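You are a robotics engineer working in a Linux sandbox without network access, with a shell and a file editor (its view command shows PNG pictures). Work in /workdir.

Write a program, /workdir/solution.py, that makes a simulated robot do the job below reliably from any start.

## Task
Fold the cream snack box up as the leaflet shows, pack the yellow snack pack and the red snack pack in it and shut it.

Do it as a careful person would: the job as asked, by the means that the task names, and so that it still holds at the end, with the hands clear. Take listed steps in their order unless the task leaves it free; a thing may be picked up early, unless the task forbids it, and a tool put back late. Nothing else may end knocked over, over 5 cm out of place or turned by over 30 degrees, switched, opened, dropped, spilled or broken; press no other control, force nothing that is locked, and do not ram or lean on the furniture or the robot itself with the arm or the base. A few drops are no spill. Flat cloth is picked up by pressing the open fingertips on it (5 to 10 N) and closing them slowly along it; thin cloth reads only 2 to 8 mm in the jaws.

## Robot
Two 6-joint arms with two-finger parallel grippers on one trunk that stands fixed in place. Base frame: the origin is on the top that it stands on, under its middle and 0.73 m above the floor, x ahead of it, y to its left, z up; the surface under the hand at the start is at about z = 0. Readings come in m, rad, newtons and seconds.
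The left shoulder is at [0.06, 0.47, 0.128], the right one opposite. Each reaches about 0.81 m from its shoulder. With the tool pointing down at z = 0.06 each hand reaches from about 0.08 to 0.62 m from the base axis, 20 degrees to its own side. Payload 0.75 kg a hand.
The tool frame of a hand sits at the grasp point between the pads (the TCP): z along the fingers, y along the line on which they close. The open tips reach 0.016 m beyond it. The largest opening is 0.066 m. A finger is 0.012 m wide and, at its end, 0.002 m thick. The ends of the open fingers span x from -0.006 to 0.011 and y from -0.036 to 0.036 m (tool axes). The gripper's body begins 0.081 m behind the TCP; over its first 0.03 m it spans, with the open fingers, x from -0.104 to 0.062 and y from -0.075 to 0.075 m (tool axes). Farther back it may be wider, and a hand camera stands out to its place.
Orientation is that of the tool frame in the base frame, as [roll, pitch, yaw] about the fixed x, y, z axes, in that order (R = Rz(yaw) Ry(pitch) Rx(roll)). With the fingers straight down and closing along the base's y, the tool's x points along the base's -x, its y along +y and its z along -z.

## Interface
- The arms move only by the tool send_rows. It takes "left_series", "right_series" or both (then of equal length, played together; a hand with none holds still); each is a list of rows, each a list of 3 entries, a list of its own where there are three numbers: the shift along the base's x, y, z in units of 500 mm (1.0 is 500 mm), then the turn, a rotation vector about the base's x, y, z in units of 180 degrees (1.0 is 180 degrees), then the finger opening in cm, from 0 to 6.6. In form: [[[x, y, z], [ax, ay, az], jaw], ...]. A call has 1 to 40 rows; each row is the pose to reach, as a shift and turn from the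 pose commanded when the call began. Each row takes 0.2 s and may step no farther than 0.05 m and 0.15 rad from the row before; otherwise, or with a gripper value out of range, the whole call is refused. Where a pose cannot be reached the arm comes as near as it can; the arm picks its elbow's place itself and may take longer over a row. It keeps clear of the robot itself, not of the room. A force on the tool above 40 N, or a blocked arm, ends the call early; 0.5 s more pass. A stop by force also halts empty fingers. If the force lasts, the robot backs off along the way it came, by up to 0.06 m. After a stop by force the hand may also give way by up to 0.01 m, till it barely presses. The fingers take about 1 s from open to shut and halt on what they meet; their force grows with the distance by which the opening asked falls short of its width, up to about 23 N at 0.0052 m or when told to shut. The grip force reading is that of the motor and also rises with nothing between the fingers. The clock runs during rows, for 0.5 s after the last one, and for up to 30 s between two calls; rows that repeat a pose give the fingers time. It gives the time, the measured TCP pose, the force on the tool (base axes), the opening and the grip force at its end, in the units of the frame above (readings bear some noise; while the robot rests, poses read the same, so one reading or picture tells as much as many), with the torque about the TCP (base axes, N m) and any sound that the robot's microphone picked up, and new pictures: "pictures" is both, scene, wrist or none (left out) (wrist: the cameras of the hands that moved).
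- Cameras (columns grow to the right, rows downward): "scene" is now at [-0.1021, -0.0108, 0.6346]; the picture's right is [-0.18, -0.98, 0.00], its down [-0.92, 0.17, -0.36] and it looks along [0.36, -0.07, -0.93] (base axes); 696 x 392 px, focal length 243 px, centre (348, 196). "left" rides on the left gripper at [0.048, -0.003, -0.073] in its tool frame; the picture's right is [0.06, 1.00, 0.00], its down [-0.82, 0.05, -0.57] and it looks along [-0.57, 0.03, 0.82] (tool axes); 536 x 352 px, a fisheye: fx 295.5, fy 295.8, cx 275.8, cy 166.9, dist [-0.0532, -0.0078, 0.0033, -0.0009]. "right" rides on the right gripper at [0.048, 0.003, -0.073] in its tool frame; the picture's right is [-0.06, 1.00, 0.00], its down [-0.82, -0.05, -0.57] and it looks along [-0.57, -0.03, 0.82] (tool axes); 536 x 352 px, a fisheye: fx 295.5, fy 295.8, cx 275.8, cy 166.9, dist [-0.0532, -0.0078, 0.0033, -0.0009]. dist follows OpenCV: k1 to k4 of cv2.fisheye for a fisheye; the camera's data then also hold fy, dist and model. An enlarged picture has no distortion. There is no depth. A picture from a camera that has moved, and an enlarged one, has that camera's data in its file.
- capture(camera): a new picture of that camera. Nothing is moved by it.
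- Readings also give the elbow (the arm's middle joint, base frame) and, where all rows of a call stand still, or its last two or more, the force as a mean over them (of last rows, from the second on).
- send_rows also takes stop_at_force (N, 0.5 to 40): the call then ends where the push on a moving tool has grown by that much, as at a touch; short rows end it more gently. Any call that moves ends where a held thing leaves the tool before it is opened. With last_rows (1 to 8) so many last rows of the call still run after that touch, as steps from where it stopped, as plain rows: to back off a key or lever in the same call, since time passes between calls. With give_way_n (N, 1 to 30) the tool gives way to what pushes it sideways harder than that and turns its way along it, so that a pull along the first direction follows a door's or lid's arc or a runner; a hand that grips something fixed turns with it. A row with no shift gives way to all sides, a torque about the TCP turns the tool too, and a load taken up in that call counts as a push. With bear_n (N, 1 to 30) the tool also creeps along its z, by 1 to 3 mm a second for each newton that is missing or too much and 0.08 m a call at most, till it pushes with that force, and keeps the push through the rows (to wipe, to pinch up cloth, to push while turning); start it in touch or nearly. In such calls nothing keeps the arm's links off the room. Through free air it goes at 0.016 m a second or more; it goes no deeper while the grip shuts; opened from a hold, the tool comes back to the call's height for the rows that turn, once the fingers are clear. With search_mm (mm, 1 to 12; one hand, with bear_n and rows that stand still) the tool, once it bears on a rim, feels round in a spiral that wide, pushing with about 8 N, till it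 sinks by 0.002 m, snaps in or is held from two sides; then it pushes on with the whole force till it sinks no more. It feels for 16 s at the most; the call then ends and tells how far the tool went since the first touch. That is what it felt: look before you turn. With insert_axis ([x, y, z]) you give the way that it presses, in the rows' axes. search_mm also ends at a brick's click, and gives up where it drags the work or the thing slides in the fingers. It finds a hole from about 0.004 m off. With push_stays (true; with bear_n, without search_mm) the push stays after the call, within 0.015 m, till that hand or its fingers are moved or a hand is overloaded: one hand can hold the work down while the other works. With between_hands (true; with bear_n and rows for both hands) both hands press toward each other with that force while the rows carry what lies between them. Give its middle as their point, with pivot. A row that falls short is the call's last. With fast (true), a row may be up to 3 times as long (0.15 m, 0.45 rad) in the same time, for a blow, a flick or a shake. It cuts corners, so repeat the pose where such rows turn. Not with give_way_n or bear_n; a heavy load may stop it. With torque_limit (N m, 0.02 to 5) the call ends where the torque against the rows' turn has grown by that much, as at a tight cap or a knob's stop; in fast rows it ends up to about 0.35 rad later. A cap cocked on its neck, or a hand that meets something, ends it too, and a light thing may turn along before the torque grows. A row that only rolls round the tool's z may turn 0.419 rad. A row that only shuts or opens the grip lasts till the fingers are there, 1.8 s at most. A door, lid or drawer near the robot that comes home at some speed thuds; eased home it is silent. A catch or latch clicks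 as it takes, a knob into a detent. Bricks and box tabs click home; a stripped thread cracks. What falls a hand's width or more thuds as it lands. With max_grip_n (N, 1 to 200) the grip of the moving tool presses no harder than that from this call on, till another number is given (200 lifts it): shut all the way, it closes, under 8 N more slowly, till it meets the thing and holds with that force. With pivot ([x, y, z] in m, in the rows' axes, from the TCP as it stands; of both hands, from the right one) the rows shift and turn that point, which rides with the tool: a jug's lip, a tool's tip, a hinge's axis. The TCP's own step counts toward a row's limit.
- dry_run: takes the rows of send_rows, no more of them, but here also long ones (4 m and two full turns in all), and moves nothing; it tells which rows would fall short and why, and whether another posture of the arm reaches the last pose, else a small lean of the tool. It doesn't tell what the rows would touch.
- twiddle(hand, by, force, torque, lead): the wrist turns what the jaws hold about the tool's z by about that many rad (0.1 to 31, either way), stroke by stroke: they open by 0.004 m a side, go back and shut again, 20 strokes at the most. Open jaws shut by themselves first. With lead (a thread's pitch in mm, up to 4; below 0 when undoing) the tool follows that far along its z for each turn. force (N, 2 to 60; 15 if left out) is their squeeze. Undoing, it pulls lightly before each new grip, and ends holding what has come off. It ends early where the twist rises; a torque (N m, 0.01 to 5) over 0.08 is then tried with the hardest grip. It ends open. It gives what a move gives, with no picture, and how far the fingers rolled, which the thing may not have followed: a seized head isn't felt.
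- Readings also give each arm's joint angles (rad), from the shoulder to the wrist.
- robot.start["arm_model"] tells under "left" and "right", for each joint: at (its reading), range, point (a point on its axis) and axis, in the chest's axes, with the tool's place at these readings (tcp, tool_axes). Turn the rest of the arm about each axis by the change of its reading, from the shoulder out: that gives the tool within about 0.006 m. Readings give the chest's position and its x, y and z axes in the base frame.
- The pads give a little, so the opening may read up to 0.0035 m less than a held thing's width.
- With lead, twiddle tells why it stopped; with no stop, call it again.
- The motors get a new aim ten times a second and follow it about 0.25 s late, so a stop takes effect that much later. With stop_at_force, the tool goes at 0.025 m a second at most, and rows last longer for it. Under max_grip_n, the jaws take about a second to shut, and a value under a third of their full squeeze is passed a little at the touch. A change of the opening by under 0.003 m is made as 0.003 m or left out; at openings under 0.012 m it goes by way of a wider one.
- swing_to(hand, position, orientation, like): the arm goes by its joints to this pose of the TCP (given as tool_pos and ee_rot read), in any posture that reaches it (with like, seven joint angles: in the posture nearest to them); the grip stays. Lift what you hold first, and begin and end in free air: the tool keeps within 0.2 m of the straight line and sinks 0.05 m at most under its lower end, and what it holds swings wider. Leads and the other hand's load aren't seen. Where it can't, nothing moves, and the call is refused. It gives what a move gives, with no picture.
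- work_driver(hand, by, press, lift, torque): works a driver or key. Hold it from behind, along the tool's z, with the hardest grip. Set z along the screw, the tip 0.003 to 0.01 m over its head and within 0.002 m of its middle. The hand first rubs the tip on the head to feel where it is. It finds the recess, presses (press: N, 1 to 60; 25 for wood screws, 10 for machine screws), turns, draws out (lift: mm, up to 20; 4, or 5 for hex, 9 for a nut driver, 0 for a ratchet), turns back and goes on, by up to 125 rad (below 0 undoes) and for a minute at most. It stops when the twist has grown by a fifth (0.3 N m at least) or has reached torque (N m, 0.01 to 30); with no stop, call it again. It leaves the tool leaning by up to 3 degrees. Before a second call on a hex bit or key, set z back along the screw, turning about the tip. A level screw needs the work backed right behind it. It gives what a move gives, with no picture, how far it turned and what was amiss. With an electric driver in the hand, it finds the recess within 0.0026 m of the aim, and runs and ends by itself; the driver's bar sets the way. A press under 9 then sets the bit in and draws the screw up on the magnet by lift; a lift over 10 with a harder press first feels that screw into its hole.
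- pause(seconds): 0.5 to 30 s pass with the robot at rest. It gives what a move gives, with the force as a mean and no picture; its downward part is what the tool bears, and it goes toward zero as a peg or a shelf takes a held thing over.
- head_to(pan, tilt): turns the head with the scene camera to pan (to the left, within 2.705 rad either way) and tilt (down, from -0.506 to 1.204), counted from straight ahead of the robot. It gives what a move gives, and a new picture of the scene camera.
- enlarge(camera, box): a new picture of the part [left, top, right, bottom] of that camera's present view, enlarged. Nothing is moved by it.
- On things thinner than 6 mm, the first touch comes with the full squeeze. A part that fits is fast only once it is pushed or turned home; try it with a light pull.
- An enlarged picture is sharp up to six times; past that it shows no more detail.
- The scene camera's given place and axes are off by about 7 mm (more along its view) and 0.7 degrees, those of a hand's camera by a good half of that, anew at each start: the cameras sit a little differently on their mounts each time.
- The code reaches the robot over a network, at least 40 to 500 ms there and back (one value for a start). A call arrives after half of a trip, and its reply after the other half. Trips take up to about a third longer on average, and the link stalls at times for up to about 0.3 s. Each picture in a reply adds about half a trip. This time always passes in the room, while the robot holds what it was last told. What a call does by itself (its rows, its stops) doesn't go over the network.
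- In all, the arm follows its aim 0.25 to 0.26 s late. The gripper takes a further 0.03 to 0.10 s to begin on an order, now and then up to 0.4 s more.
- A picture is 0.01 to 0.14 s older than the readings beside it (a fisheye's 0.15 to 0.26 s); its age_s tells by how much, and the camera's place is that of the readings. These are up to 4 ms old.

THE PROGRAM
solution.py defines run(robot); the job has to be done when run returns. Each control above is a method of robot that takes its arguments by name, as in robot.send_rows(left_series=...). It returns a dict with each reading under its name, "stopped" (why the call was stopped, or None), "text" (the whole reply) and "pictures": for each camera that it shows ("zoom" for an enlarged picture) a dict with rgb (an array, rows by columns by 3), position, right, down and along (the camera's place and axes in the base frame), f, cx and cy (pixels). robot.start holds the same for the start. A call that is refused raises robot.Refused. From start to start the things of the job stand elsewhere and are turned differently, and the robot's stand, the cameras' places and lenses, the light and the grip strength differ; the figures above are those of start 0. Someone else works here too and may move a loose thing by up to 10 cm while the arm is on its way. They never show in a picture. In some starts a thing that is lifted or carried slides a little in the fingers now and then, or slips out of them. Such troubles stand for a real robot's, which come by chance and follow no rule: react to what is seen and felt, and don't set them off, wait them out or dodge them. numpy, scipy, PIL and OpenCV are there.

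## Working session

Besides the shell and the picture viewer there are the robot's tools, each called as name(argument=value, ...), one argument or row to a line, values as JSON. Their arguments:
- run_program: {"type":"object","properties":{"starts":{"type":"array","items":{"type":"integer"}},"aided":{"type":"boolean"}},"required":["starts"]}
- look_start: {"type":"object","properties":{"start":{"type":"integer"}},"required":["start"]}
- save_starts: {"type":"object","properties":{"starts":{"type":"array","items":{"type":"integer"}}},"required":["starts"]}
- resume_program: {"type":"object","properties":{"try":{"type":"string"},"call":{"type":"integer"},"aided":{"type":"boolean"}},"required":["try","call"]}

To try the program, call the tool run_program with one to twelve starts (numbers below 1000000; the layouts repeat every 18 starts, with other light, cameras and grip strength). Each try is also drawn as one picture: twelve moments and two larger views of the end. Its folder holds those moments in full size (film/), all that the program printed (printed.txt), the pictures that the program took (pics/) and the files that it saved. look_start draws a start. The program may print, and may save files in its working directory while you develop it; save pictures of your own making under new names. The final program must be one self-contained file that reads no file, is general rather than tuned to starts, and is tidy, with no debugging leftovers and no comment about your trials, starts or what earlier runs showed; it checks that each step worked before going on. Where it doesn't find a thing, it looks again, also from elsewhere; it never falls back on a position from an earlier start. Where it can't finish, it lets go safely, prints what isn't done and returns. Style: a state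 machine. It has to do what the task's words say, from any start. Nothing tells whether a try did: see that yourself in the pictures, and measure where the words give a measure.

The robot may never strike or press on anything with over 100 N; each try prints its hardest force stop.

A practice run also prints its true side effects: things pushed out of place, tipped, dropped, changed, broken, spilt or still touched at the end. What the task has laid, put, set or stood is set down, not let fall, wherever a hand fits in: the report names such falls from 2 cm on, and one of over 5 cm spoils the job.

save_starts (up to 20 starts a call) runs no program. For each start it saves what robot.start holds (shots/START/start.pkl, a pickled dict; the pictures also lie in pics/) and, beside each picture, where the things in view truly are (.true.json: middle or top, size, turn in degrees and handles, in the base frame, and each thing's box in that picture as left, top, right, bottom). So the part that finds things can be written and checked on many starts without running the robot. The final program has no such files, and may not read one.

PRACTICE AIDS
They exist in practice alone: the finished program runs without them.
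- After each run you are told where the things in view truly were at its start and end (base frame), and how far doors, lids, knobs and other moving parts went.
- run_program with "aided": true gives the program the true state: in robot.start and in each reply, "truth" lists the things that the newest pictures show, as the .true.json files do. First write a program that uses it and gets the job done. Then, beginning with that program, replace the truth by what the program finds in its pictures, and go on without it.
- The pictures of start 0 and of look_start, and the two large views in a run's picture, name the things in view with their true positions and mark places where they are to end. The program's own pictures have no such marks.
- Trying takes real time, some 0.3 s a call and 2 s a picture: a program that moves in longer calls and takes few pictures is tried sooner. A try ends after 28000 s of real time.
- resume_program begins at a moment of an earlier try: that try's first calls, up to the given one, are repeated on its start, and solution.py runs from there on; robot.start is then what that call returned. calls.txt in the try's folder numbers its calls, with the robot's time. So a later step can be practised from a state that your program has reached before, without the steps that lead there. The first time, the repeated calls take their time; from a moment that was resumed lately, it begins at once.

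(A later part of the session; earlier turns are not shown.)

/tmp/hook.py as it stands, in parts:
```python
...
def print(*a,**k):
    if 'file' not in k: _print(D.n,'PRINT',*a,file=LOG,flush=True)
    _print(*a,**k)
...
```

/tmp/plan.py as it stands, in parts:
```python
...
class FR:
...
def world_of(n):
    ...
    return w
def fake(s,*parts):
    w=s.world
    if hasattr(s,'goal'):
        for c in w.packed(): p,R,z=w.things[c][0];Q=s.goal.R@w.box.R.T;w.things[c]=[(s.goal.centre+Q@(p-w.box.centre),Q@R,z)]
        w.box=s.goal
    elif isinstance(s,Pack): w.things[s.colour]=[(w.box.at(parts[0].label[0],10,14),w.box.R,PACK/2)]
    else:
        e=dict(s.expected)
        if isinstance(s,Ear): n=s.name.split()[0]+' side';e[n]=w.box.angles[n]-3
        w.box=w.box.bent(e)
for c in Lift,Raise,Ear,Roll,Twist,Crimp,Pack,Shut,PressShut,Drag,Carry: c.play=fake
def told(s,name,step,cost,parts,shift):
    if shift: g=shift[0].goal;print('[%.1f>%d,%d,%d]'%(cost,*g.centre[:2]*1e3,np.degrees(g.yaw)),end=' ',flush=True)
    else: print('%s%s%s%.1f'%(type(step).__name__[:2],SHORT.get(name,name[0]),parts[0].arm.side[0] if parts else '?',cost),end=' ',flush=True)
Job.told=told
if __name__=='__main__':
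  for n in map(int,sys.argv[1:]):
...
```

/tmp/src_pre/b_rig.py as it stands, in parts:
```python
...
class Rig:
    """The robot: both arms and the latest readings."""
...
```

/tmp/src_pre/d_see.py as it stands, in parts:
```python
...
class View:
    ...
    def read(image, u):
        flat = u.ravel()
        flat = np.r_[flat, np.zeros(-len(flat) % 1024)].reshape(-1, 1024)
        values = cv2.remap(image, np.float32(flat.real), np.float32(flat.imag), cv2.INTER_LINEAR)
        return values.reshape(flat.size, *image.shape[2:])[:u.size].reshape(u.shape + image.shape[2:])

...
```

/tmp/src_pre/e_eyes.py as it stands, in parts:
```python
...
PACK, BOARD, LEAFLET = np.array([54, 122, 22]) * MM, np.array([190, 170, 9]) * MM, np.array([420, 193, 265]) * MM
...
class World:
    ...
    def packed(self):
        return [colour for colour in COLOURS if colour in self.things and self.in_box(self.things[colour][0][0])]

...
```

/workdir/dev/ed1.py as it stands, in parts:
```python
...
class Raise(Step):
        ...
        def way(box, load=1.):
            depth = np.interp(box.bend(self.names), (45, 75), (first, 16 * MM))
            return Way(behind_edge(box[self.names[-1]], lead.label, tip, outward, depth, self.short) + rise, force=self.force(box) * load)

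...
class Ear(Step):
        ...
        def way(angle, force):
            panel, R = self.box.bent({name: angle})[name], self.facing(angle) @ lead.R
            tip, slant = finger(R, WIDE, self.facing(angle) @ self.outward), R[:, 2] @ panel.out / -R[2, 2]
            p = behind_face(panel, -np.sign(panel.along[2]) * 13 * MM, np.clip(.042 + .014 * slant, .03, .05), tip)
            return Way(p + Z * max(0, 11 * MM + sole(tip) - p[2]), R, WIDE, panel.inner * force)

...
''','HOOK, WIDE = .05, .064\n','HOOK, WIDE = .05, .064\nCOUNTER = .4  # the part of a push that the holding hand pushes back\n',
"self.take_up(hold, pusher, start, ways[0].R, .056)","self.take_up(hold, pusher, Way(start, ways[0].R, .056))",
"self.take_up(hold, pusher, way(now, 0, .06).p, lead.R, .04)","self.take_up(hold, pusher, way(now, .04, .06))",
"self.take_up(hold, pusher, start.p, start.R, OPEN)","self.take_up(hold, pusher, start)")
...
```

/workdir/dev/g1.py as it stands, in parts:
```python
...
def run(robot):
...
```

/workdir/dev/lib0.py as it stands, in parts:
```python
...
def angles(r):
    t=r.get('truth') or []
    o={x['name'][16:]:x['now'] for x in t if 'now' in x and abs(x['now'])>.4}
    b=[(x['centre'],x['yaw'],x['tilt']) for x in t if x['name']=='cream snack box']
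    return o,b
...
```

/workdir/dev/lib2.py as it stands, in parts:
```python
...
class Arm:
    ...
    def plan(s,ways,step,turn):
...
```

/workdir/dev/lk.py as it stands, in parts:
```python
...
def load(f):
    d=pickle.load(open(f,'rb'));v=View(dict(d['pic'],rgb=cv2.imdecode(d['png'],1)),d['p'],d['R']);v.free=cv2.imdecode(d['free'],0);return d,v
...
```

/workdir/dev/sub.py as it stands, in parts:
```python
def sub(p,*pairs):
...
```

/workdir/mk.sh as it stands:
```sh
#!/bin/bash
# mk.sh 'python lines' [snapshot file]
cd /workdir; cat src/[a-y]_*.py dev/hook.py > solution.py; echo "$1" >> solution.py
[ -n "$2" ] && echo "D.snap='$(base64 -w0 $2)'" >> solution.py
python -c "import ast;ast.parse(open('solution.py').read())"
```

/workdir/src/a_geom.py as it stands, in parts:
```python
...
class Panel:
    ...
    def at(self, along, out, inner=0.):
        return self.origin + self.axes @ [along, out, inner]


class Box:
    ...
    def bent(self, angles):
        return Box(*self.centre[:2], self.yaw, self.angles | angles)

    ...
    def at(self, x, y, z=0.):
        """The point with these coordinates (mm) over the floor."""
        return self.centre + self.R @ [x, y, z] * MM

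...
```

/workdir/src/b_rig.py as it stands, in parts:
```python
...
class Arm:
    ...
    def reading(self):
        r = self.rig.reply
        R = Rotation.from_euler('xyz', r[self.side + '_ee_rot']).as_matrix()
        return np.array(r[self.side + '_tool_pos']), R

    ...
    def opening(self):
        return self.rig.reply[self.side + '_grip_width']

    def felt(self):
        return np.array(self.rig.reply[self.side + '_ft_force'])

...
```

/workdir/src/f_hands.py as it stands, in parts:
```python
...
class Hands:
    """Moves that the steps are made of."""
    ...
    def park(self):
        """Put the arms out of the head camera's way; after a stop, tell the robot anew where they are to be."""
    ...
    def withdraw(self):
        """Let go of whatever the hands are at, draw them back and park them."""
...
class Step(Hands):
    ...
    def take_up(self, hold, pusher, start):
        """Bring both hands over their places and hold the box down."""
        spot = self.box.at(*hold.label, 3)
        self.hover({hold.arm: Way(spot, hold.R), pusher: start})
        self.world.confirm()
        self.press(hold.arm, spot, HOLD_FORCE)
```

```bash
cd /workdir; rm -rf src; cp -r /tmp/src_pre src; python - <<'EOF'
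s=open('dev/ed1.py').read()
a='''.056))",
"self.take_up(hold, pusher, way(now, 0, .06).p'''
assert a in s
s=s.replace(a,'''.056))")
sub('src/h_lid.py',"self.take_up(hold, pusher, way(now, 0, .06).p''')
open('dev/ed1.py','w').write(s)
EOF
PYTHONPATH=dev python dev/ed1.py 2>&1 | tail -2 | cut -c1-300 && ./mk.sh ""; export OMP_NUM_THREADS=1 OPENBLAS_NUM_THREADS=1; python - <<'EOF'
import glob,numpy as np
N={};O={}
exec(open('src/a_geom.py').read(),N);exec(open('old/src_ctx7/a_geom.py').read(),O)
q=np.array([.4,.3,1.3,.3,1.2,.5]);f=np.array([3.,-5,7])
print(N['spring']('left',q,f));print(O['jacobian']('left',q)[:3].T@f/O['JOINT_STIFFNESS'])
EOF
(timeout 550 python dev/plan.py 0 1 2 3 4 5 6 7 8 > /tmp/p1.txt 2>&1 &  timeout 550 python dev/plan.py 9 10 11 12 13 14 15 16 17 > /tmp/p2.txt 2>&1; wait); cat /tmp/p1.txt /tmp/p2.txt | cut -c1-420
```

```text
[-2.76316242e-02 -1.34816719e-02 -1.22173981e-02 -9.23628948e-03
 -6.51327491e-03  3.70074342e-18]
0 124,-226,-169: RaLSr0.2 [9.0>155,-164,-219] RaRSr0.1 EaLBr0.1 EaRBr0.1 EaRFl0.2 EaLFr0.1 RaRS2l0.1 RaLS2r0.1 [101.9>130,-149,-249] TiFr0.1 RaFl0.3 RoFl0.3 TiBl0.2 RaBr0.9 [1.8>80,-164,-264] TwLWr0.2 CrLWr0.5 [12.0>209,-84,-180] TwRWr0.0 [8.3>130,-99,-114] CrRWr0.1 TwPr0.4 Payl0.0 [1.6>229,-59,-183] Parl0.0 ShLr0.3 56s
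1 104,-173,162: RaLSr0.2 [28.9>194,-139,162] RaRSr0.1 EaLBr0.1 EaRBr0.1 EaRFl0.1 EaLFr0.2 RaLS2r0.1 RaRS2r0.1 [89.4>180,-64,137] TiFr0.1 RaFl0.1 RoFl0.1 TiBl0.2 [2.7>194,-84,137] RaBr0.1 TwLWr0.0 [5.2>145,-99,242] TwRWr0.1 CrRWr0.1 [12.0>169,25,297] CrLWl0.1 TwPl0.3 Payl0.0 Parl1.0 [6.2>229,15,357] ShLl0.2 76s
2 85,-192,161: RaLSr0.2 [41.0>155,-184,146] RaRSr0.2 EaLBr0.1 EaRBr0.1 EaLFr0.2 EaRFl0.3 RaLS2r0.1 RaRS2l0.1 [122.4>130,-149,110] TiFr0.1 RaFl0.3 RoFl0.2 TiBl0.2 RaBr0.9 [1.8>80,-164,95] TwLWr0.2 CrLWr0.5 [12.0>219,-84,179] TwRWr0.0 [9.8>120,-99,239] CrRWr0.3 TwPr0.4 Payl0.1 [2.2>209,-99,179] Parl0.1 ShLr0.3 48s
3 98,-185,149: RaLSr0.1 [17.9>145,-189,158] RaRSr0.2 EaLBr0.1 EaRBr0.1 EaLFr0.4 [5.5>105,-149,119] EaRFl0.1 RaRS2l0.1 RaLS2r0.1 TiFr0.0 RaFl0.3 RoFl0.3 [4.6>184,-84,139] TiBl0.2 RaBr0.1 TwLWr0.1 [3.6>120,-149,244] TwRWr0.2 CrRWr0.3 [12.0>105,-164,289] CrLWl1.0 [7.1>130,-139,220] TwPr0.1 Payl0.1 [4.9>169,-99,124] Parl0.0 ShLr0.1 58s
4 31,-185,145: [24.1>105,-199,184] RaLSr0.2 RaRSr0.6 EaLBr0.3 EaRBr0.3 EaLFl0.3 [3.2>120,-189,205] EaRFr0.7 RaLS2r0.1 RaRS2r0.2 [39.4>70,-164,105] TiFr0.1 RaFl0.4 RoFl0.6 [17.3>105,-164,96] TiBl0.2 [1.0>110,-174,96] RaBr0.3 TwLWr0.4 CrLWr0.8 [12.0>184,-49,192] TwRWr0.1 [12.0>105,-174,102] CrRWl0.3 TwPr0.4 [12.0>155,-99,126] Payl0.1 Parl0.7 ShLr0.1 64s
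5 124,232,-20: RaRSl0.2 [19.8>180,185,4] RaLSl0.2 EaRBl0.1 EaLBl0.2 EaRFr0.4 [1.8>155,150,-100] EaLFl0.1 RaRS2r0.1 RaLS2l0.1 TiFr0.0 RaFl0.1 RoFl0.2 TiBr0.1 [1.5>120,140,-110] RaBr0.6 TwLWl0.0 [5.9>184,85,-170] CrLWr0.3 TwRWr0.4 [3.4>184,85,-115] CrRWr0.3 [4.5>159,125,-130] TwPr0.2 Payr0.1 [3.1>194,50,-175] Parr0.0 ShLr0.3 80s
6 135,-140,-180: RaLSr0.1 [33.4>145,-159,-215] RaRSr0.1 EaLBr0.1 EaRBr0.1 EaLFr0.2 EaRFl0.1 RaLS2r0.1 RaRS2r0.1 [95.7>85,-149,-251] TiFr0.0 RaFl0.3 RoFl0.2 [10.3>184,-59,-212] TiBl0.2 RaBr0.4 TwLWr0.0 [2.1>229,-59,-176] TwRWr0.0 [12.0>145,-124,-71] CrLWl0.3 [12.1>134,-149,-122] CrRWr0.4 TwPr0.3 Payl0.2 [12.0>159,-99,-232] Parl0.0 ShLr0.1 52s
7 131,-195,-175: RaLSr0.1 RaRSr0.7 EaLBr0.4 EaRBr0.5 EaLFl0.4 [4.2>229,-174,-184] EaRFl0.3 RaRS2l0.1 RaLS2r0.3 [53.1>85,-149,-249] TiFr0.0 RaFl0.3 RoFl0.2 [10.3>120,-174,-264] TiBl0.1 RaBr0.5 TwLWr0.5 CrLWr0.8 [12.0>194,0,-159] TwRWr0.1 [12.0>169,-139,-129] CrRWr0.5 [2.7>180,-99,-240] TwPr0.1 Payl0.0 [4.5>209,-9,-180] Parl0.0 ShLr0.2 49s
8 218,135,9: RaLSl0.2 RaRSl0.2 EaLBl0.1 EaRBl0.1 EaLFr0.1 EaRFl0.2 RaRS2l0.1 RaLS2l0.1 [41.5>180,140,-101] TiFr0.0 RaFl0.1 RoFl0.2 TiBr0.0 RaBr0.4 TwLWl0.0 [6.2>169,15,-92] TwRWr0.0 CrLWl0.1 CrRWr0.1 [12.0>209,100,-137] TwPr0.2 Payr0.0 [1.6>254,25,-176] Parr0.0 ShLr0.1 56s
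9 115,-201,-167: RaLSr0.1 [1.8>145,-159,-217] RaRSr0.2 EaLBr0.1 EaRBr0.1 EaLFr0.2 EaRFl0.2 RaLS2r0.1 RaRS2r0.1 [93.9>130,-149,-247] TiFr0.1 RaFl0.4 RoFl0.4 TiBl0.2 RaBr0.7 [1.9>80,-174,-262] TwLWr0.3 CrLWr0.7 [12.0>209,-74,-178] TwRWr0.0 [8.8>120,-124,-112] CrRWr0.1 TwPr0.5 Payl0.1 [1.6>219,-59,-178] Parl0.0 ShLr0.3 50s
10 60,-191,-177: RaLSr0.3 [16.9>159,-164,-212] RaRSr0.1 EaLBr0.1 EaRBr0.1 EaRFl0.2 EaLFr0.2 RaLS2r0.1 RaRS2r0.1 [151.3>130,-139,-242] TiFr0.0 RaFl0.3 RoFl0.3 TiBl0.5 RaBr0.4 [3.2>95,-159,-263] TwLWr0.2 CrLWr0.6 [12.0>194,10,-158] TwRWr0.1 [12.0>70,-174,-263] CrRWl0.3 TwPr0.7 Payr0.7 [12.0>194,-84,-239] Parl0.0 ShLr0.1 59s
11 90,-181,164: RaLSr0.2 [37.7>180,-159,139] RaRSl0.1 EaLBr0.1 EaRBr0.1 EaRFl0.2 EaLFr0.2 RaRS2l0.1 RaLS2r0.1 [73.4>155,-139,115] TiFr0.0 RaFl0.2 RoFl0.2 TiBl0.2 RaBr0.2 [4.9>80,-164,94] TwLWr0.2 CrLWr0.5 [12.0>234,-64,184] TwRWr0.1 [12.0>145,-74,239] CrRWr0.1 TwPr0.3 Payl0.0 Parl0.1 [13.5>184,-109,314] ShLl0.0 53s
12 108,-270,169: [4.8>60,-174,184] RaLSl0.3 [24.8>134,-209,163] RaRSr0.2 EaLBr0.1 EaRBr0.2 [2.6>120,-239,163] EaLFr0.5 [7.3>70,-174,103] EaRFl0.3 RaRS2l0.1 RaLS2r0.2 TiFr0.2 RaFl0.5 [3.6>169,-49,148] RoFl0.3 TiBl0.2 [2.4>145,-139,118] RaBr0.0 [9.2>95,-159,97] TwLWr0.2 CrLWr0.6 [12.0>180,-24,181] TwRWr0.0 [2.4>294,125,121] CrRWl0.7 TwPl0.7 Payl0.0 Parl0.2 [3.6>304,115,131] ShLr0.0 65s
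13 95,-253,-168: [1.0>80,-159,-168] RaLSl0.2 [21.8>134,-209,-188] RaRSr0.2 EaRBr0.4 [1.1>95,-199,-173] EaLBr0.3 EaLFl0.2 [2.9>95,-214,-173] EaRFr1.2 RaLS2r0.1 RaRS2r0.2 [59.0>70,-149,-239] TiFr0.6 RaFl0.5 [1.1>145,-114,-194] RoFl0.3 [57.5>105,-164,-263] TiBl0.3 [1.0>110,-174,-263] RaBr0.3 TwLWr0.5 CrLWr0.8 [12.0>169,-49,-183] TwRWr0.0 [2.1>85,-174,-258] CrRWl0.5 TwPr0.5 Payr0.5 [12.0>130,-114,-237] Parl0.1 ShLr0.1 82
14 188,69,-7: [3.8>145,175,-22] RaLSl0.2 RaRSl0.2 EaRBl0.2 EaLBl0.3 EaRFr0.2 EaLFl0.8 RaLS2l0.1 RaRS2l0.1 [29.7>145,125,-112] TiFr0.1 RaFl0.1 RoFl0.2 TiBl0.0 RaBr0.7 TwLWl0.0 [9.3>184,75,-52] CrLWl0.1 [12.0>205,-9,-91] TwRWr0.0 CrRWr0.1 [12.0>184,90,-142] TwPr0.2 Payr0.0 [1.4>205,25,-181] Parr0.0 ShLr0.1 84s
15 115,-211,162: RaLSr0.1 [1.8>169,-189,132] RaRSl0.1 EaRBr0.1 EaLBr0.3 EaRFl0.1 EaLFr0.4 RaRS2l0.1 RaLS2r0.1 [145.8>134,-149,111] TiFr0.1 RaFl0.3 RoFl0.2 TiBl0.2 RaBr1.0 [1.8>80,-174,96] TwLWr0.3 CrLWr0.6 [12.0>244,-114,177] TwRWr0.1 [12.0>145,-114,242] CrRWr0.1 TwPr0.3 Payl0.1 Parr0.1 [12.0>159,-124,312] ShLl0.0 55s
16 82,-209,178: RaLSl0.2 [2.8>134,-199,157] RaRSr0.2 EaLBr0.1 EaRBr0.2 EaLFr0.6 [5.3>95,-149,112] EaRFl0.1 RaRS2l0.1 RaLS2r0.1 TiFr0.0 RaFl0.3 RoFl0.2 [6.3>120,-174,97] TiBl0.1 RaBr0.3 TwLWr0.4 [1.0>85,-149,102] CrLWr0.7 [12.0>205,-59,178] TwRWr0.0 [5.0>105,-174,102] CrRWl0.3 TwPr0.4 [1.9>159,-99,123] Payl0.0 Parr0.1 ShLr0.1 34s
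17 115,-244,145: [5.9>180,-184,139] RaLSr0.1 RaRSl0.1 EaLBr0.1 EaRBr0.1 EaRFl0.1 EaLFr0.2 RaRS2l0.1 RaLS2r0.1 [149.3>134,-149,109] TiFr0.1 RaFl0.3 RoFl0.4 TiBl0.1 RaBr0.9 [1.7>85,-164,94] TwLWr0.2 CrLWr0.5 [12.0>229,-109,178] TwRWr0.1 [12.0>155,-89,238] CrRWr0.1 TwPr0.3 Payl0.0 Parr0.1 [12.0>159,-124,313] ShLl0.0 51sTraceback (most recent call last):
  File "<stdin>", line 5, in <module>
KeyError: 'JOINT_STIFFNESS'
```

```bash
cd /workdir; python - <<'EOF'
import numpy as np
N={}
exec(open('src/a_geom.py').read(),N)
q=np.array([.4,.3,1.3,.3,1.2,.5]);f=np.array([3.,-5,7])
J=np.array([(N['links']('left',q+d*1e-6)[2]-N['links']('left',q)[2])/1e-6 for d in np.eye(6)])
print(N['spring']('left',q,f),J@f/N['JOINT_STIFFNESS'])
EOF
grep -n "STIFF" old/src_ctx7/*.py | cut -c1-200; ./mk.sh "D.notes=('tipped','hooked','raise','Pack','Shut')"
```

```text
[-2.76316242e-02 -1.34816719e-02 -1.22173981e-02 -9.23628948e-03
 -6.51327491e-03  3.70074342e-18] [-0.02763162 -0.01348167 -0.0122174  -0.00923628 -0.00651327  0.        ]
old/src_ctx7/b_rig.py:5:JOINT_STIFFNESS = np.array([110, 265, 227, 75, 120, 30.])
old/src_ctx7/b_rig.py:74:        spring = jacobian(self.side, q)[:3].T @ force / JOINT_STIFFNESS
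```

```bash
cd /workdir; cat > dev/smoke.py <<'EOF'
# offline: play the whole job against an ideal robot, to catch slips of the pen
import sys,pickle
src=open('dev/plan.py').read()
exec(src[:src.index('def fake')].replace('FR()','Rig(Robot())'))
class Robot:
    class Refused(Exception): pass
    def __init__(s):
        s.start=dict(pickle.load(open('shots/0/start.pkl','rb')));s.r=dict(s.start);s.t=0;s.grip=200
        s.c={a:(np.array(s.r[a+'_tool_pos']),Rotation.from_euler('xyz',s.r[a+'_ee_rot']).as_matrix()) for a in('left','right')}
    def reply(s):
        for a,(p,R) in s.c.items(): s.r[a+'_tool_pos']=p;s.r[a+'_ee_rot']=Rotation.from_matrix(R).as_euler('xyz');s.r[a+'_ft_force']=[0,0,20]
        return dict(s.r,text='',stopped=None)
    def send_rows(s,max_grip_n=None,**k):
        s.grip=max_grip_n or s.grip;assert len({len(v) for v in k.values()})==1
        for a in s.c:
            if a+'_series' in k:
                rows=k[a+'_series'];sh=np.array([[0,0,0]]+[r[0] for r in rows])*.5;Q=Rotation.from_rotvec(np.array([[0,0,0]]+[r[1] for r in rows])*np.pi)
                assert len(rows)<=40 and np.linalg.norm(np.diff(sh,axis=0),axis=1).max()<=.05 and (Q[1:]*Q[:-1].inv()).magnitude().max()<=.15
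                s.c[a]=(s.c[a][0]+sh[-1],Q[-1].as_matrix()@s.c[a][1]);s.r[a+'_grip_width']=max(rows[-1][2]/100,.054 if s.grip==14 else .003)
        s.t+=.2*len(rows)+.8;return s.reply()
    def pause(s,seconds): s.t+=seconds;return s.reply()
    def swing_to(s,hand,position,orientation): s.c[hand]=(np.array(position),Rotation.from_euler('xyz',orientation).as_matrix());return s.reply()
Hands.note=lambda *a:None
exec(src[src.index('def told'):src.index("if __name__")])
def look(w,expected=None):
    s=CUR[0]
    if isinstance(s,Pack): w.things[s.colour]=[(w.box.at(CUR[1][0].label[0],12,14),w.box.R,PACK/2)]
    if hasattr(s,'goal'):
        for c in CUR[2]: p,R,z=w.things[c][0];Q=s.goal.R@s.box.R.T;w.things[c]=[(s.goal.centre+Q@(p-s.box.centre),Q@R,z)]
    w.box=w.box.bent(expected or {})
    if isinstance(s,Ear): n=s.name.split()[0]+' side';w.box=w.box.bent({n:w.box.angles[n]-3})
CUR=[]
for c in Tip,Raise,Ear,Roll,Twist,Crimp,Pack,Shut,PressShut,Drag,Carry:
    def play(s,*parts,f=c.play): CUR[:]=s,parts,s.world.packed();f(s,*parts)
    c.play=play
for n in map(int,sys.argv[1:]):
    w=world_of(n);w.look=lambda e=None:look(w,e);w.confirm=lambda:None;w.follow=lambda g,l:setattr(w,'box',g);w.hand_view=lambda a:(None,)
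    read_label=lambda v,c,near:w.things[c][0]
    j=Job(w);j.park();j.state='sides';j.run();j.withdraw();print(j.state,'sim %.0f'%w.rig.robot.t)
EOF
export OMP_NUM_THREADS=1 OPENBLAS_NUM_THREADS=1; python dev/smoke.py 14 2>&1 | tail -12 | cut -c1-500
```

```text
[3.8>145,175,-22] RaLSl0.2 RaRSl0.2 EaRBl0.2 EaLBl0.3 EaRFr0.2 EaLFl0.8 RaLS2l0.1 RaRS2l0.1 [29.7>145,125,-112] TiFr0.1 RaFl0.1 RoFl0.2 TiBl0.0 RaBr0.7 TwLWl0.0 [9.3>184,75,-52] CrLWl0.1 [12.0>205,-9,-91] TwRWr0.0 CrRWr0.1 [12.0>184,90,-142] TwPr0.2 Payr0.0 [1.4>205,25,-181] Parr0.0 ShLr0.1 done sim 1016
```

run_program(
  starts=[0,3,5,7,12,13],
  aided=true,
)

```text
start 0: the program ran to its end; ended at 2221 s after 1011 calls; force stops 3, the hardest at 41 N; side effects: none; picture: runs/080_start0/film.png
truly, at the start (base frame, m): cream snack box middle [0.124, -0.226, 0.002], turned -169.0 degrees; yellow snack pack middle [0.212, 0.21, 0.02], turned -50.0 degrees; cream snack box inside top [0.124, -0.228, 0.003], turned -169.0 degrees; red snack pack middle [0.275, 0.14, 0.02], turned -46.0 degrees; box leaflet middle [0.458, -0.204, 0.133], turned -92.0 degrees; cream snack box left front ear middle [0.219, -0.092, 0.002], turned to -0.0 degrees (shut 90.0, open 0.0); small board middle [0.244, 0.175, 0.005], turned -48.0 degrees; cream snack box left back ear middle [0.263, -0.312, 0.002], turned to 0.0 degrees (shut 90.0, open 0.0); cream snack box left side middle [0.241, -0.203, 0.002], turned to 0.0 degrees (shut 90.0, open 0.0); cream snack box inner wall middle [0.09, -0.06, 0.002], turned to -0.0 degrees (shut 90.0, open 0.0); cream snack box wall top middle [0.096, -0.088, 0.002], turned to -0.0 degrees (shut 90.0, open 0.0); cream snack box left lid wing middle [0.275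, -0.423, 0.002], turned to 0.0 degrees (shut 90.0, open 0.0); cream snack box front wall middle [0.102, -0.116, 0.002], turned to -0.0 degrees (shut 90.0, open 0.0); cream snack box back wall middle [0.146, -0.336, 0.002], turned to -0.0 degrees (shut 90.0, open 0.0); cream snack box lid middle [0.168, -0.441, 0.002], turned to 0.0 degrees (shut 90.0, open 0.0); cream snack box right front ear middle [-0.016, -0.14, 0.002], turned to -0.0 degrees (shut 90.0, open 0.0)
truly, at the end (base frame, m): cream snack box middle [0.286, -0.065, 0.002], turned -47.0 degrees; yellow snack pack middle [0.212, 0.21, 0.02], turned -50.0 degrees; cream snack box inside top [0.287, -0.063, 0.003], turned -47.0 degrees; red snack pack middle [0.275, 0.14, 0.02], turned -46.0 degrees; cream snack box left back ear middle [0.304, 0.042, 0.027], turned to 86.1 degrees (shut 90.0, open 0.0); cream snack box right back ear middle [0.393, -0.056, 0.027], turned to 87.3 degrees (shut 90.0, open 0.0); cream snack box left lid wing middle [0.382, 0.156, 0.03], turned to 67.4 degrees (shut 90.0, open 0.0); cream snack box back wall middle [0.369, 0.012, 0.002], turned to 0.1 degrees (shut 90.0, open 0.0); cream snack box left side middle [0.222, 0.005, 0.027], turned to 89.2 degrees (shut 90.0, open 0.0); cream snack box right side middle [0.35, -0.134, 0.027], turned to 89.4 degrees (shut 90.0, open 0.0); cream snack box lid flap middle [0.522, 0.152, 0.023], turned to 0.5 degrees (shut 90.0, open 0.0); cream snack box lid middle [0.447, 0.084, 0.011], turned to 6.7 degrees (shut 90.0, open 0.0); cream snack box right lid wing middle [0.514, 0.012, 0.029], turned to 64.4 degrees (shut 90.0, open 0.0); cream snack box wall top middle [0.225, -0.121, 0.053], turned to 79.8 degrees (shut 90.0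, open 0.0); cream snack box inner wall middle [0.227, -0.118, 0.029], turned to 99.3 degrees (shut 90.0, open 0.0); cream snack box front wall middle [0.222, -0.123, 0.027], turned to 89.5 degrees (shut 90.0, open 0.0)
truly, parts that move: cream snack box left front ear turns from 90 (shut) to 0 (open) degrees: -0 at the start, -27.9 to 148.5 on the way, 89.6 at the end; cream snack box left back ear turns from 90 (shut) to 0 (open) degrees: 0 at the start, -27.9 to 150.8 on the way, 86.1 at the end; cream snack box left side turns from 90 (shut) to 0 (open) degrees: 0 at the start, 0 to 146.4 on the way, 89.2 at the end; cream snack box inner wall turns from 90 (shut) to 0 (open) degrees: -0 at the start, -0 to 111.8 on the way, 99.3 at the end; cream snack box wall top turns from 90 (shut) to 0 (open) degrees: -0 at the start, -0.1 to 97.6 on the way, 79.8 at the end; cream snack box left lid wing turns from 90 (shut) to 0 (open) degrees: 0 at the start, 0 to 118 on the way, 67.4 at the end; cream snack box front wall turns from 90 (shut) to 0 (open) degrees: -0 at the start, -0.1 to 90.6 on the way, 89.5 at the end; cream snack box back wall turns from 90 (shut) to 0 (open) degrees: -0 at the start, -2.1 to 90.5 on the way, 0.1 at the end
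While raising the sides: stopped in row 7 (left hand): the arm was blocked (hand on something outside); the commanded pose is now the measured one
While raising the sides: stopped in row 4 (left hand): the force on the tool passed its limit at 40 N (the readings are from after the stop); the commanded pose is now the measured one
While folding the wings in: stopped in row 4 (left hand): the force on the tool passed its limit at 41 N (the readings are from after the stop); the commanded pose is now the measured one
While folding the wings in: a pose was out of reach
While folding the wings in: the box has been moved
While folding the wings in: the box has been moved
While folding the wings in: stopped in row 4 (left hand): the force on the tool passed its limit at 40 N (the readings are from after the stop); the commanded pose is now the measured one
While folding the wings in: the fingertips met nothing
The hands could not be drawn back: a pose was out of reach
Stopped, as it went wrong too often. Not done: folding the wings in; folding the flap in; packing the snack packs; shutting the lid; seeing that the lid stays shut

start 3: the program ran to its end; ended at 1586 s after 647 calls; force stops 1, the hardest at 46 N; side effects: none; picture: runs/080_start3/film.png
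truly, at the start (base frame, m): cream snack box middle [0.098, -0.185, 0.002], turned 149.0 degrees; yellow snack pack middle [0.164, 0.213, 0.02], turned 171.0 degrees; cream snack box inside top [0.097, -0.186, 0.003], turned 149.0 degrees; red snack pack middle [0.071, 0.224, 0.02], turned 175.0 degrees; box leaflet middle [0.45, -0.164, 0.133], turned -79.0 degrees; cream snack box left front ear middle [0.258, -0.15, 0.002], turned to -0.0 degrees (shut 90.0, open 0.0); cream snack box inner wall middle [0.185, -0.039, 0.002], turned to -0.0 degrees (shut 90.0, open 0.0); cream snack box wall top middle [0.17, -0.064, 0.002], turned to -0.0 degrees (shut 90.0, open 0.0); cream snack box front wall middle [0.155, -0.088, 0.002], turned to -0.0 degrees (shut 90.0, open 0.0); cream snack box left side middle [0.2, -0.246, 0.002], turned to 0.0 degrees (shut 90.0, open 0.0); small board middle [0.118, 0.218, 0.005], turned 173.0 degrees; cream snack box right front ear middle [0.053, -0.027, 0.002], turned to -0.0 degrees (shut 90.0, open 0.0); cream snack box left back ear middle [0.143, -0.342, 0.002], turned to 0.0 degrees (shut 90.0, open 0.0); cream snack box right side middle [-0.005, -0.123, 0.002], turned to 0.0 degrees (shut 90.0, open 0.0); cream snack box back wall middle [0.04, -0.281, 0.002], turned to -0.0 degrees (shut 90.0, open 0.0)
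truly, at the end (base frame, m): cream snack box middle [0.011, -0.145, 0.002], turned 92.0 degrees; yellow snack pack middle [0.164, 0.213, 0.02], turned 171.0 degrees; cream snack box inside top [0.009, -0.145, 0.003], turned 92.0 degrees; red snack pack middle [0.071, 0.224, 0.02], turned 175.0 degrees; cream snack box right lid wing middle [-0.155, -0.062, 0.113], turned to 92.6 degrees (shut 90.0, open 0.0); cream snack box lid flap middle [-0.228, -0.153, 0.18], turned to 1.1 degrees (shut 90.0, open 0.0); cream snack box lid middle [-0.165, -0.151, 0.098], turned to 12.8 degrees (shut 90.0, open 0.0); cream snack box left lid wing middle [-0.15, -0.248, 0.112], turned to 66.1 degrees (shut 90.0, open 0.0); cream snack box right back ear middle [-0.076, -0.083, 0.026], turned to 88.0 degrees (shut 90.0, open 0.0); cream snack box back wall middle [-0.096, -0.149, 0.018], turned to 39.4 degrees (shut 90.0, open 0.0); cream snack box right side middle [0.007, -0.051, 0.027], turned to 91.5 degrees (shut 90.0, open 0.0); cream snack box left back ear middle [-0.072, -0.214, 0.027], turned to 85.6 degrees (shut 90.0, open 0.0); cream snack box wall top middle [0.094, -0.142, 0.053], turned to 79.9 degrees (shut 90.0, open 0.0); box leaflet middle [0.45, -0.164, 0.133], turned -79.0 degrees; cream snack box right front ear middle [0.092, -0.078, 0.026], turned to 89.6 degrees (shut 90.0, open 0.0); cream snack box left side middle [0.014, -0.239, 0.027], turned to 89.5 degrees (shut 90.0, open 0.0)
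truly, parts that move: cream snack box left front ear turns from 90 (shut) to 0 (open) degrees: -0 at the start, -35.9 to 147.7 on the way, 89.6 at the end; cream snack box inner wall turns from 90 (shut) to 0 (open) degrees: -0 at the start, -0 to 111.2 on the way, 99.1 at the end; cream snack box wall top turns from 90 (shut) to 0 (open) degrees: -0 at the start, -0.1 to 97.7 on the way, 79.9 at the end; cream snack box front wall turns from 90 (shut) to 0 (open) degrees: -0 at the start, -0.1 to 90.6 on the way, 89.5 at the end; cream snack box left side turns from 90 (shut) to 0 (open) degrees: 0 at the start, 0 to 148.5 on the way, 89.5 at the end; cream snack box right front ear turns from 90 (shut) to 0 (open) degrees: -0 at the start, -27.9 to 168.9 on the way, 89.6 at the end; cream snack box left back ear turns from 90 (shut) to 0 (open) degrees: 0 at the start, -35.9 to 143.7 on the way, 85.6 at the end; cream snack box right side turns from 90 (shut) to 0 (open) degrees: 0 at the start, 0 to 146.9 on the way, 91.5 at the end
While folding the wings in: a pose was out of reach
While folding the wings in: a pose was out of reach
While folding the wings in: a pose was out of reach
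While folding the wings in: stopped in row 13 (right hand): the force on the tool passed its limit at 46 N (the readings are from after the stop); the commanded pose is now the measured one
While folding the wings in: a pose was out of reach
While folding the wings in: a pose was out of reach
While folding the wings in: a pose was out of reach
While folding the wings in: a pose was out of reach
While folding the wings in: a pose was out of reach
While folding the wings in: a pose was out of reach
While folding the wings in: a pose was out of reach
While folding the wings in: a pose was out of reach
While folding the wings in: a pose was out of reach
While folding the wings in: a pose was out of reach
While folding the wings in: a pose was out of reach
The hands could not be drawn back: a pose was out of reach
Stopped, as it went wrong too often. Not done: folding the wings in; folding the flap in; packing the snack packs; shutting the lid; seeing that the lid stays shut

start 5: the program ran to its end; ended at 2433 s after 1125 calls; force stops 4, the hardest at 66 N; side effects: none; picture: runs/080_start5/film.png
truly, at the start (base frame, m): cream snack box middle [0.124, 0.232, 0.002], turned -20.0 degrees; yellow snack pack middle [0.207, -0.164, 0.02], turned -150.0 degrees; cream snack box inside top [0.124, 0.234, 0.003], turned -20.0 degrees; red snack pack middle [0.128, -0.214, 0.02], turned -146.0 degrees; cream snack box right front ear middle [0.198, 0.086, 0.002], turned to -0.0 degrees (shut 90.0, open 0.0); cream snack box right side middle [0.236, 0.192, 0.002], turned to 0.0 degrees (shut 90.0, open 0.0); small board middle [0.168, -0.189, 0.005], turned -148.0 degrees; cream snack box inner wall middle [0.066, 0.073, 0.002], turned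 to -0.0 degrees (shut 90.0, open 0.0); cream snack box wall top middle [0.075, 0.1, 0.002], turned to -0.0 degrees (shut 90.0, open 0.0); cream snack box right back ear middle [0.274, 0.297, 0.002], turned to 0.0 degrees (shut 90.0, open 0.0); cream snack box front wall middle [0.085, 0.127, 0.002], turned to -0.0 degrees (shut 90.0, open 0.0); cream snack box right lid wing middle [0.303, 0.404, 0.002], turned to 0.0 degrees (shut 90.0, open 0.0); cream snack box back wall middle [0.162, 0.338, 0.002], turned to -0.0 degrees (shut 90.0, open 0.0); cream snack box lid middle [0.199, 0.438, 0.002], turned to 0.0 degrees (shut 90.0, open 0.0); cream snack box lid flap middle [0.234, 0.535, 0.002], turned to 0.0 degrees (shut 90.0, open 0.0); cream snack box left back ear middle [0.05, 0.378, 0.002], turned to 0.0 degrees (shut 90.0, open 0.0)
truly, at the end (base frame, m): cream snack box middle [0.114, 0.186, 0.002], turned -126.0 degrees; cream snack box inside top [0.116, 0.185, 0.003], turned -126.0 degrees; cream snack box left side middle [0.17, 0.262, 0.027], turned to 89.7 degrees (shut 90.0, open 0.0); cream snack box left lid wing middle [0.167, 0.256, 0.033], turned to 93.8 degrees (shut 90.0, open 0.0); cream snack box left back ear middle [0.22, 0.19, 0.027], turned to 89.7 degrees (shut 90.0, open 0.0)
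truly, parts that move: cream snack box right front ear turns from 90 (shut) to 0 (open) degrees: -0 at the start, -23.7 to 165.6 on the way, 89.6 at the end; cream snack box right side turns from 90 (shut) to 0 (open) degrees: 0 at the start, 0 to 144.7 on the way, 89.4 at the end; cream snack box inner wall turns from 90 (shut) to 0 (open) degrees: -0 at the start, -0 to 110.4 on the way, 85.3 at the end; cream snack box wall top turns from 90 (shut) to 0 (open) degrees: -0 at the start, -0 to 97.5 on the way, 93.9 at the end; cream snack box right back ear turns from 90 (shut) to 0 (open) degrees: 0 at the start, -23.7 to 157.9 on the way, 93.4 at the end; cream snack box front wall turns from 90 (shut) to 0 (open) degrees: -0 at the start, -0.1 to 90.6 on the way, 89.4 at the end; cream snack box right lid wing turns from 90 (shut) to 0 (open) degrees: 0 at the start, -20 to 112.8 on the way, -19.9 at the end; cream snack box back wall turns from 90 (shut) to 0 (open) degrees: -0 at the start, -2.2 to 90.7 on the way, 90.1 at the end
While folding the wings in: stopped in row 4 (right hand): the force on the tool passed its limit at 46 N (the readings are from after the stop); the commanded pose is now the measured one
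While folding the wings in: the box has been moved
While folding the wings in: the box has been moved
While packing the snack packs: a pose was out of reach
While shutting the lid: a pose was out of reach
While shutting the lid: stopped in row 4 (left hand): the force on the tool passed its limit at 40 N (the readings are from after the stop); the commanded pose is now the measured one
While shutting the lid: stopped in row 4 (left hand): the force on the tool passed its limit at 66 N (the readings are from after the stop); the commanded pose is now the measured one
While shutting the lid: stopped in row 4 (left hand): the force on the tool passed its limit at 43 N (the readings are from after the stop); the commanded pose is now the measured one
While shutting the lid: a pose was out of reach
The box is folded, packed and shut.

start 7: the program ran to its end; ended at 1899 s after 880 calls; force stops 0; side effects: none; picture: runs/080_start7/film.png
truly, at the start (base frame, m): cream snack box middle [0.131, -0.195, 0.002], turned -175.0 degrees; yellow snack pack middle [0.212, 0.219, 0.02], turned 175.0 degrees; cream snack box inside top [0.131, -0.197, 0.003], turned -175.0 degrees; red snack pack middle [0.118, 0.223, 0.02], turned 179.0 degrees; box leaflet middle [0.456, -0.144, 0.133], turned -87.0 degrees; cream snack box left back ear middle [0.261, -0.295, 0.002], turned to 0.0 degrees (shut 90.0, open 0.0); cream snack box left side middle [0.25, -0.184, 0.002], turned to 0.0 degrees (shut 90.0, open 0.0); cream snack box left lid wing middle [0.261, -0.407, 0.002], turned to 0.0 degrees (shut 90.0, open 0.0); cream snack box left front ear middle [0.24, -0.072, 0.002], turned to -0.0 degrees (shut 90.0, open 0.0); small board middle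 [0.165, 0.221, 0.005], turned 177.0 degrees; cream snack box back wall middle [0.142, -0.307, 0.002], turned to -0.0 degrees (shut 90.0, open 0.0); cream snack box inner wall middle [0.116, -0.026, 0.002], turned to -0.0 degrees (shut 90.0, open 0.0); cream snack box wall top middle [0.118, -0.055, 0.002], turned to -0.0 degrees (shut 90.0, open 0.0); cream snack box lid middle [0.152, -0.413, 0.002], turned to 0.0 degrees (shut 90.0, open 0.0); cream snack box front wall middle [0.121, -0.083, 0.002], turned to -0.0 degrees (shut 90.0, open 0.0); cream snack box lid flap middle [0.161, -0.515, 0.002], turned to 0.0 degrees (shut 90.0, open 0.0)
truly, at the end (base frame, m): cream snack box middle [0.134, -0.161, 0.002], turned 127.0 degrees; yellow snack pack middle [0.158, -0.189, 0.014], turned 129.0 degrees; cream snack box inside top [0.133, -0.162, 0.003], turned 127.0 degrees; red snack pack middle [0.111, -0.131, 0.014], turned 129.0 degrees; cream snack box left lid wing middle [0.106, -0.293, 0.122], turned to 91.2 degrees (shut 90.0, open 0.0); cream snack box lid flap middle [0.043, -0.229, 0.221], turned to 13.3 degrees (shut 90.0, open 0.0); cream snack box left side middle [0.19, -0.237, 0.027], turned to 89.2 degrees (shut 90.0, open 0.0); box leaflet middle [0.465, -0.144, 0.133], turned -85.0 degrees; cream snack box left back ear middle [0.105, -0.265, 0.027], turned to 85.9 degrees (shut 90.0, open 0.0); cream snack box lid middle [0.037, -0.233, 0.119], turned to 46.7 degrees (shut 90.0, open 0.0)
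truly, parts that move: cream snack box left back ear turns from 90 (shut) to 0 (open) degrees: 0 at the start, -27.9 to 145.7 on the way, 85.9 at the end; cream snack box left side turns from 90 (shut) to 0 (open) degrees: 0 at the start, 0 to 146.4 on the way, 89.2 at the end; cream snack box left lid wing turns from 90 (shut) to 0 (open) degrees: 0 at the start, 0 to 157.8 on the way, 91.2 at the end; cream snack box left front ear turns from 90 (shut) to 0 (open) degrees: -0 at the start, -27.9 to 156.3 on the way, 89.6 at the end; cream snack box back wall turns from 90 (shut) to 0 (open) degrees: -0 at the start, -2 to 90.5 on the way, 44.7 at the end; cream snack box inner wall turns from 90 (shut) to 0 (open) degrees: -0 at the start, -0 to 112.3 on the way, 93.9 at the end; cream snack box wall top turns from 90 (shut) to 0 (open) degrees: -0 at the start, -0 to 97 on the way, 85.3 at the end; cream snack box lid turns from 90 (shut) to 0 (open) degrees: 0 at the start, -2.7 to 83.8 on the way, 46.7 at the end
While shutting the lid: stopped in row 1 (left hand): the arm was blocked; the commanded pose is now the measured one
The box is folded, packed and shut.

start 12: the program ran to its end; ended at 2136 s after 1032 calls; force stops 2, the hardest at 42 N; side effects: none; picture: runs/080_start12/film.png
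truly, at the start (base frame, m): cream snack box middle [0.108, -0.27, 0.002], turned 169.0 degrees; yellow snack pack middle [0.013, 0.21, 0.02], turned -38.0 degrees; cream snack box inside top [0.107, -0.272, 0.003], turned 169.0 degrees; red snack pack middle [0.089, 0.155, 0.02], turned -34.0 degrees; cream snack box left back ear middle [0.203, -0.403, 0.002], turned to 0.0 degrees (shut 90.0, open 0.0); box leaflet middle [0.402, -0.246, 0.133], turned -89.0 degrees; cream snack box left lid wing middle [0.171, -0.51, 0.002], turned to 0.0 degrees (shut 90.0, open 0.0); cream snack box left side middle [0.225, -0.294, 0.002], turned to 0.0 degrees (shut 90.0, open 0.0); cream snack box back wall middle [0.086, -0.38, 0.002], turned to -0.0 degrees (shut 90.0, open 0.0); cream snack box lid middle [0.065, -0.485, 0.002], turned to 0.0 degrees (shut 90.0, open 0.0); cream snack box left front ear middle [0.247, -0.183, 0.002], turned to -0.0 degrees (shut 90.0, open 0.0); cream snack box lid flap middle [0.045, -0.586, 0.002], turned to 0.0 degrees (shut 90.0, open 0.0); cream snack box front wall middle [0.13, -0.16, 0.002], turned to -0.0 degrees (shut 90.0, open 0.0); cream snack box right back ear middle [-0.031, -0.356, 0.002], turned to 0.0 degrees (shut 90.0, open 0.0); cream snack box right lid wing middle [-0.043, -0.467, 0.002], turned to 0.0 degrees (shut 90.0, open 0.0); cream snack box wall top middle [0.135, -0.132, 0.002], turned to -0.0 degrees (shut 90.0, open 0.0)
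truly, at the end (base frame, m): cream snack box middle [0.263, 0.118, 0.002], turned -25.0 degrees; yellow snack pack middle [0.013, 0.21, 0.02], turned -38.0 degrees; cream snack box inside top [0.264, 0.12, 0.003], turned -25.0 degrees; red snack pack middle [0.089, 0.155, 0.02], turned -34.0 degrees; cream snack box lid flap middle [0.397, 0.41, 0.014], turned to 0.7 degrees (shut 90.0, open 0.0); box leaflet middle [0.406, -0.248, 0.133], turned -90.0 degrees; cream snack box left lid wing middle [0.264, 0.361, 0.025], turned to 56.3 degrees (shut 90.0, open 0.0); cream snack box lid middle [0.355, 0.317, 0.008], turned to -0.5 degrees (shut 90.0, open 0.0); cream snack box right lid wing middle [0.433, 0.284, 0.028], turned to 102.0 degrees (shut 90.0, open 0.0); cream snack box back wall middle [0.31, 0.22, 0.003], turned to 3.3 degrees (shut 90.0, open 0.0); cream snack box left back ear middle [0.238, 0.221, 0.027], turned to 90.2 degrees (shut 90.0, open 0.0); cream snack box right back ear middle [0.357, 0.165, 0.027], turned to 93.1 degrees (shut 90.0, open 0.0)
truly, parts that move: cream snack box left back ear turns from 90 (shut) to 0 (open) degrees: 0 at the start, -68.9 to 156.5 on the way, 90.2 at the end; cream snack box left lid wing turns from 90 (shut) to 0 (open) degrees: 0 at the start, 0 to 114.4 on the way, 56.3 at the end; cream snack box left side turns from 90 (shut) to 0 (open) degrees: 0 at the start, 0 to 158 on the way, 89.8 at the end; cream snack box back wall turns from 90 (shut) to 0 (open) degrees: -0 at the start, -2 to 90.5 on the way, 3.3 at the end; cream snack box lid turns from 90 (shut) to 0 (open) degrees: 0 at the start, -3 to 48.9 on the way, -0.5 at the end; cream snack box left front ear turns from 90 (shut) to 0 (open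) degrees: -0 at the start, -68.9 to 143.9 on the way, 89.6 at the end; cream snack box lid flap turns from 90 (shut) to 0 (open) degrees: 0 at the start, 0 to 2.3 on the way, 0.7 at the end; cream snack box front wall turns from 90 (shut) to 0 (open) degrees: -0 at the start, -0.1 to 90.6 on the way, 89.5 at the end
While raising the sides: a pose was out of reach
While folding the ears in: stopped in row 10 (right hand): the force on the tool passed its limit at 42 N (the readings are from after the stop); the commanded pose is now the measured one
While folding the ears in: the fingertips met nothing
While folding the ears in: a pose was out of reach
While raising the back wall: the fingertips met nothing
While folding the wings in: stopped in row 13 (right hand): the force on the tool passed its limit at 40 N (the readings are from after the stop); the commanded pose is now the measured one
While folding the wings in: a pose was out of reach
While folding the wings in: a pose was out of reach
While folding the wings in: stopped in row 3 (left hand): the arm was blocked (hand on something outside); the commanded pose is now the measured one
While folding the wings in: stopped in row 3 (left hand): the arm was blocked (hand on something outside); the commanded pose is now the measured one
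While folding the wings in: stopped in row 20 (left hand): the arm was blocked (hand on something outside); the commanded pose is now the measured one
While folding the wings in: stopped in row 3 (left hand): the arm was blocked (hand on something outside); the commanded pose is now the measured one
While folding the wings in: stopped in row 3 (left hand): the arm was blocked (hand on something outside); the commanded pose is now the measured one
Stopped, as it went wrong too often. Not done: folding the wings in; folding the flap in; packing the snack packs; shutting the lid; seeing that the lid stays shut

start 13: the program ran to its end; ended at 2141 s after 908 calls; force stops 0; side effects: none; picture: runs/080_start13/film.png
truly, at the start (base frame, m): cream snack box middle [0.095, -0.253, 0.002], turned -168.0 degrees; yellow snack pack middle [0.159, 0.133, 0.02], turned 54.0 degrees; cream snack box inside top [0.095, -0.255, 0.003], turned -168.0 degrees; red snack pack middle [0.211, 0.211, 0.02], turned 58.0 degrees; cream snack box left lid wing middle [0.247, -0.449, 0.002], turned to 0.0 degrees (shut 90.0, open 0.0); box leaflet middle [0.381, -0.262, 0.133], turned -90.0 degrees; cream snack box left back ear middle [0.234, -0.338, 0.002], turned to 0.0 degrees (shut 90.0, open 0.0); cream snack box lid flap middle [0.16, -0.568, 0.002], turned to 0.0 degrees (shut 90.0, open 0.0); cream snack box lid middle [0.139, -0.468, 0.002], turned to 0.0 degrees (shut 90.0, open 0.0); cream snack box back wall middle [0.117, -0.363, 0.002], turned to -0.0 degrees (shut 90.0, open 0.0); cream snack box left side middle [0.212, -0.229, 0.002], turned to 0.0 degrees (shut 90.0, open 0.0)
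truly, at the end (base frame, m): cream snack box middle [0.092, -0.169, 0.002], turned 103.0 degrees; yellow snack pack middle [0.159, 0.133, 0.02], turned 54.0 degrees; cream snack box inside top [0.091, -0.169, 0.003], turned 103.0 degrees; red snack pack middle [0.211, 0.211, 0.02], turned 58.0 degrees; cream snack box back wall middle [-0.011, -0.194, 0.018], turned to 39.7 degrees (shut 90.0, open 0.0); cream snack box left back ear middle [0.025, -0.252, 0.027], turned to 86.7 degrees (shut 90.0, open 0.0); cream snack box right back ear middle [-0.005, -0.124, 0.028], turned to 88.0 degrees (shut 90.0, open 0.0); cream snack box lid middle [-0.07, -0.208, 0.105], turned to 20.4 degrees (shut 90.0, open 0.0); cream snack box left side middle [0.114, -0.26, 0.027], turned to 90.3 degrees (shut 90.0, open 0.0); cream snack box right side middle [0.07, -0.077, 0.027], turned to 88.7 degrees (shut 90.0, open 0.0); cream snack box wall top middle [0.173, -0.15, 0.053], turned to 79.9 degrees (shut 90.0, open 0.0); cream snack box inner wall middle [0.17, -0.151, 0.029], turned to 99.2 degrees (shut 90.0, open 0.0); cream snack box left lid wing middle [-0.034, -0.3, 0.117], turned to 65.1 degrees (shut 90.0, open 0.0); cream snack box right lid wing middle [-0.079, -0.11, 0.117], turned to 65.7 degrees (shut 90.0, open 0.0); cream snack box front wall middle [0.177, -0.149, 0.027], turned to 89.5 degrees (shut 90.0, open 0.0); cream snack box left front ear middle [0.188, -0.213, 0.027], turned to 89.6 degrees (shut 90.0, open 0.0)
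truly, parts that move: cream snack box left lid wing turns from 90 (shut) to 0 (open) degrees: 0 at the start, 0 to 114.3 on the way, 65.1 at the end; cream snack box left back ear turns from 90 (shut) to 0 (open) degrees: 0 at the start, -23.5 to 150.1 on the way, 86.7 at the end; cream snack box lid flap turns from 90 (shut) to 0 (open) degrees: 0 at the start, 0 to 1.5 on the way, 1.3 at the end; cream snack box lid turns from 90 (shut) to 0 (open) degrees: 0 at the start, -1.7 to 46 on the way, 20.4 at the end; cream snack box back wall turns from 90 (shut) to 0 (open) degrees: -0 at the start, -2.1 to 90.5 on the way, 39.7 at the end; cream snack box left side turns from 90 (shut) to 0 (open) degrees: 0 at the start, 0 to 144.6 on the way, 90.3 at the end; cream snack box left front ear turns from 90 (shut) to 0 (open) degrees: -0 at the start, -23.6 to 164.9 on the way, 89.6 at the end; cream snack box inner wall turns from 90 (shut) to 0 (open) degrees: -0 at the start, -0 to 110.8 on the way, 99.2 at the end
While folding the wings in: a pose was out of reach
While folding the wings in: a pose was out of reach
While folding the wings in: a pose was out of reach
While folding the wings in: a pose was out of reach
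While folding the wings in: a pose was out of reach
While folding the wings in: a pose was out of reach
While folding the wings in: a pose was out of reach
While folding the wings in: a pose was out of reach
While folding the wings in: a pose was out of reach
While folding the wings in: a pose was out of reach
While folding the wings in: a pose was out of reach
While folding the wings in: a pose was out of reach
The hands could not be drawn back: a pose was out of reach
Stopped, as it went wrong too often. Not done: folding the wings in; folding the flap in; packing the snack packs; shutting the lid; seeing that the lid stays shut
```

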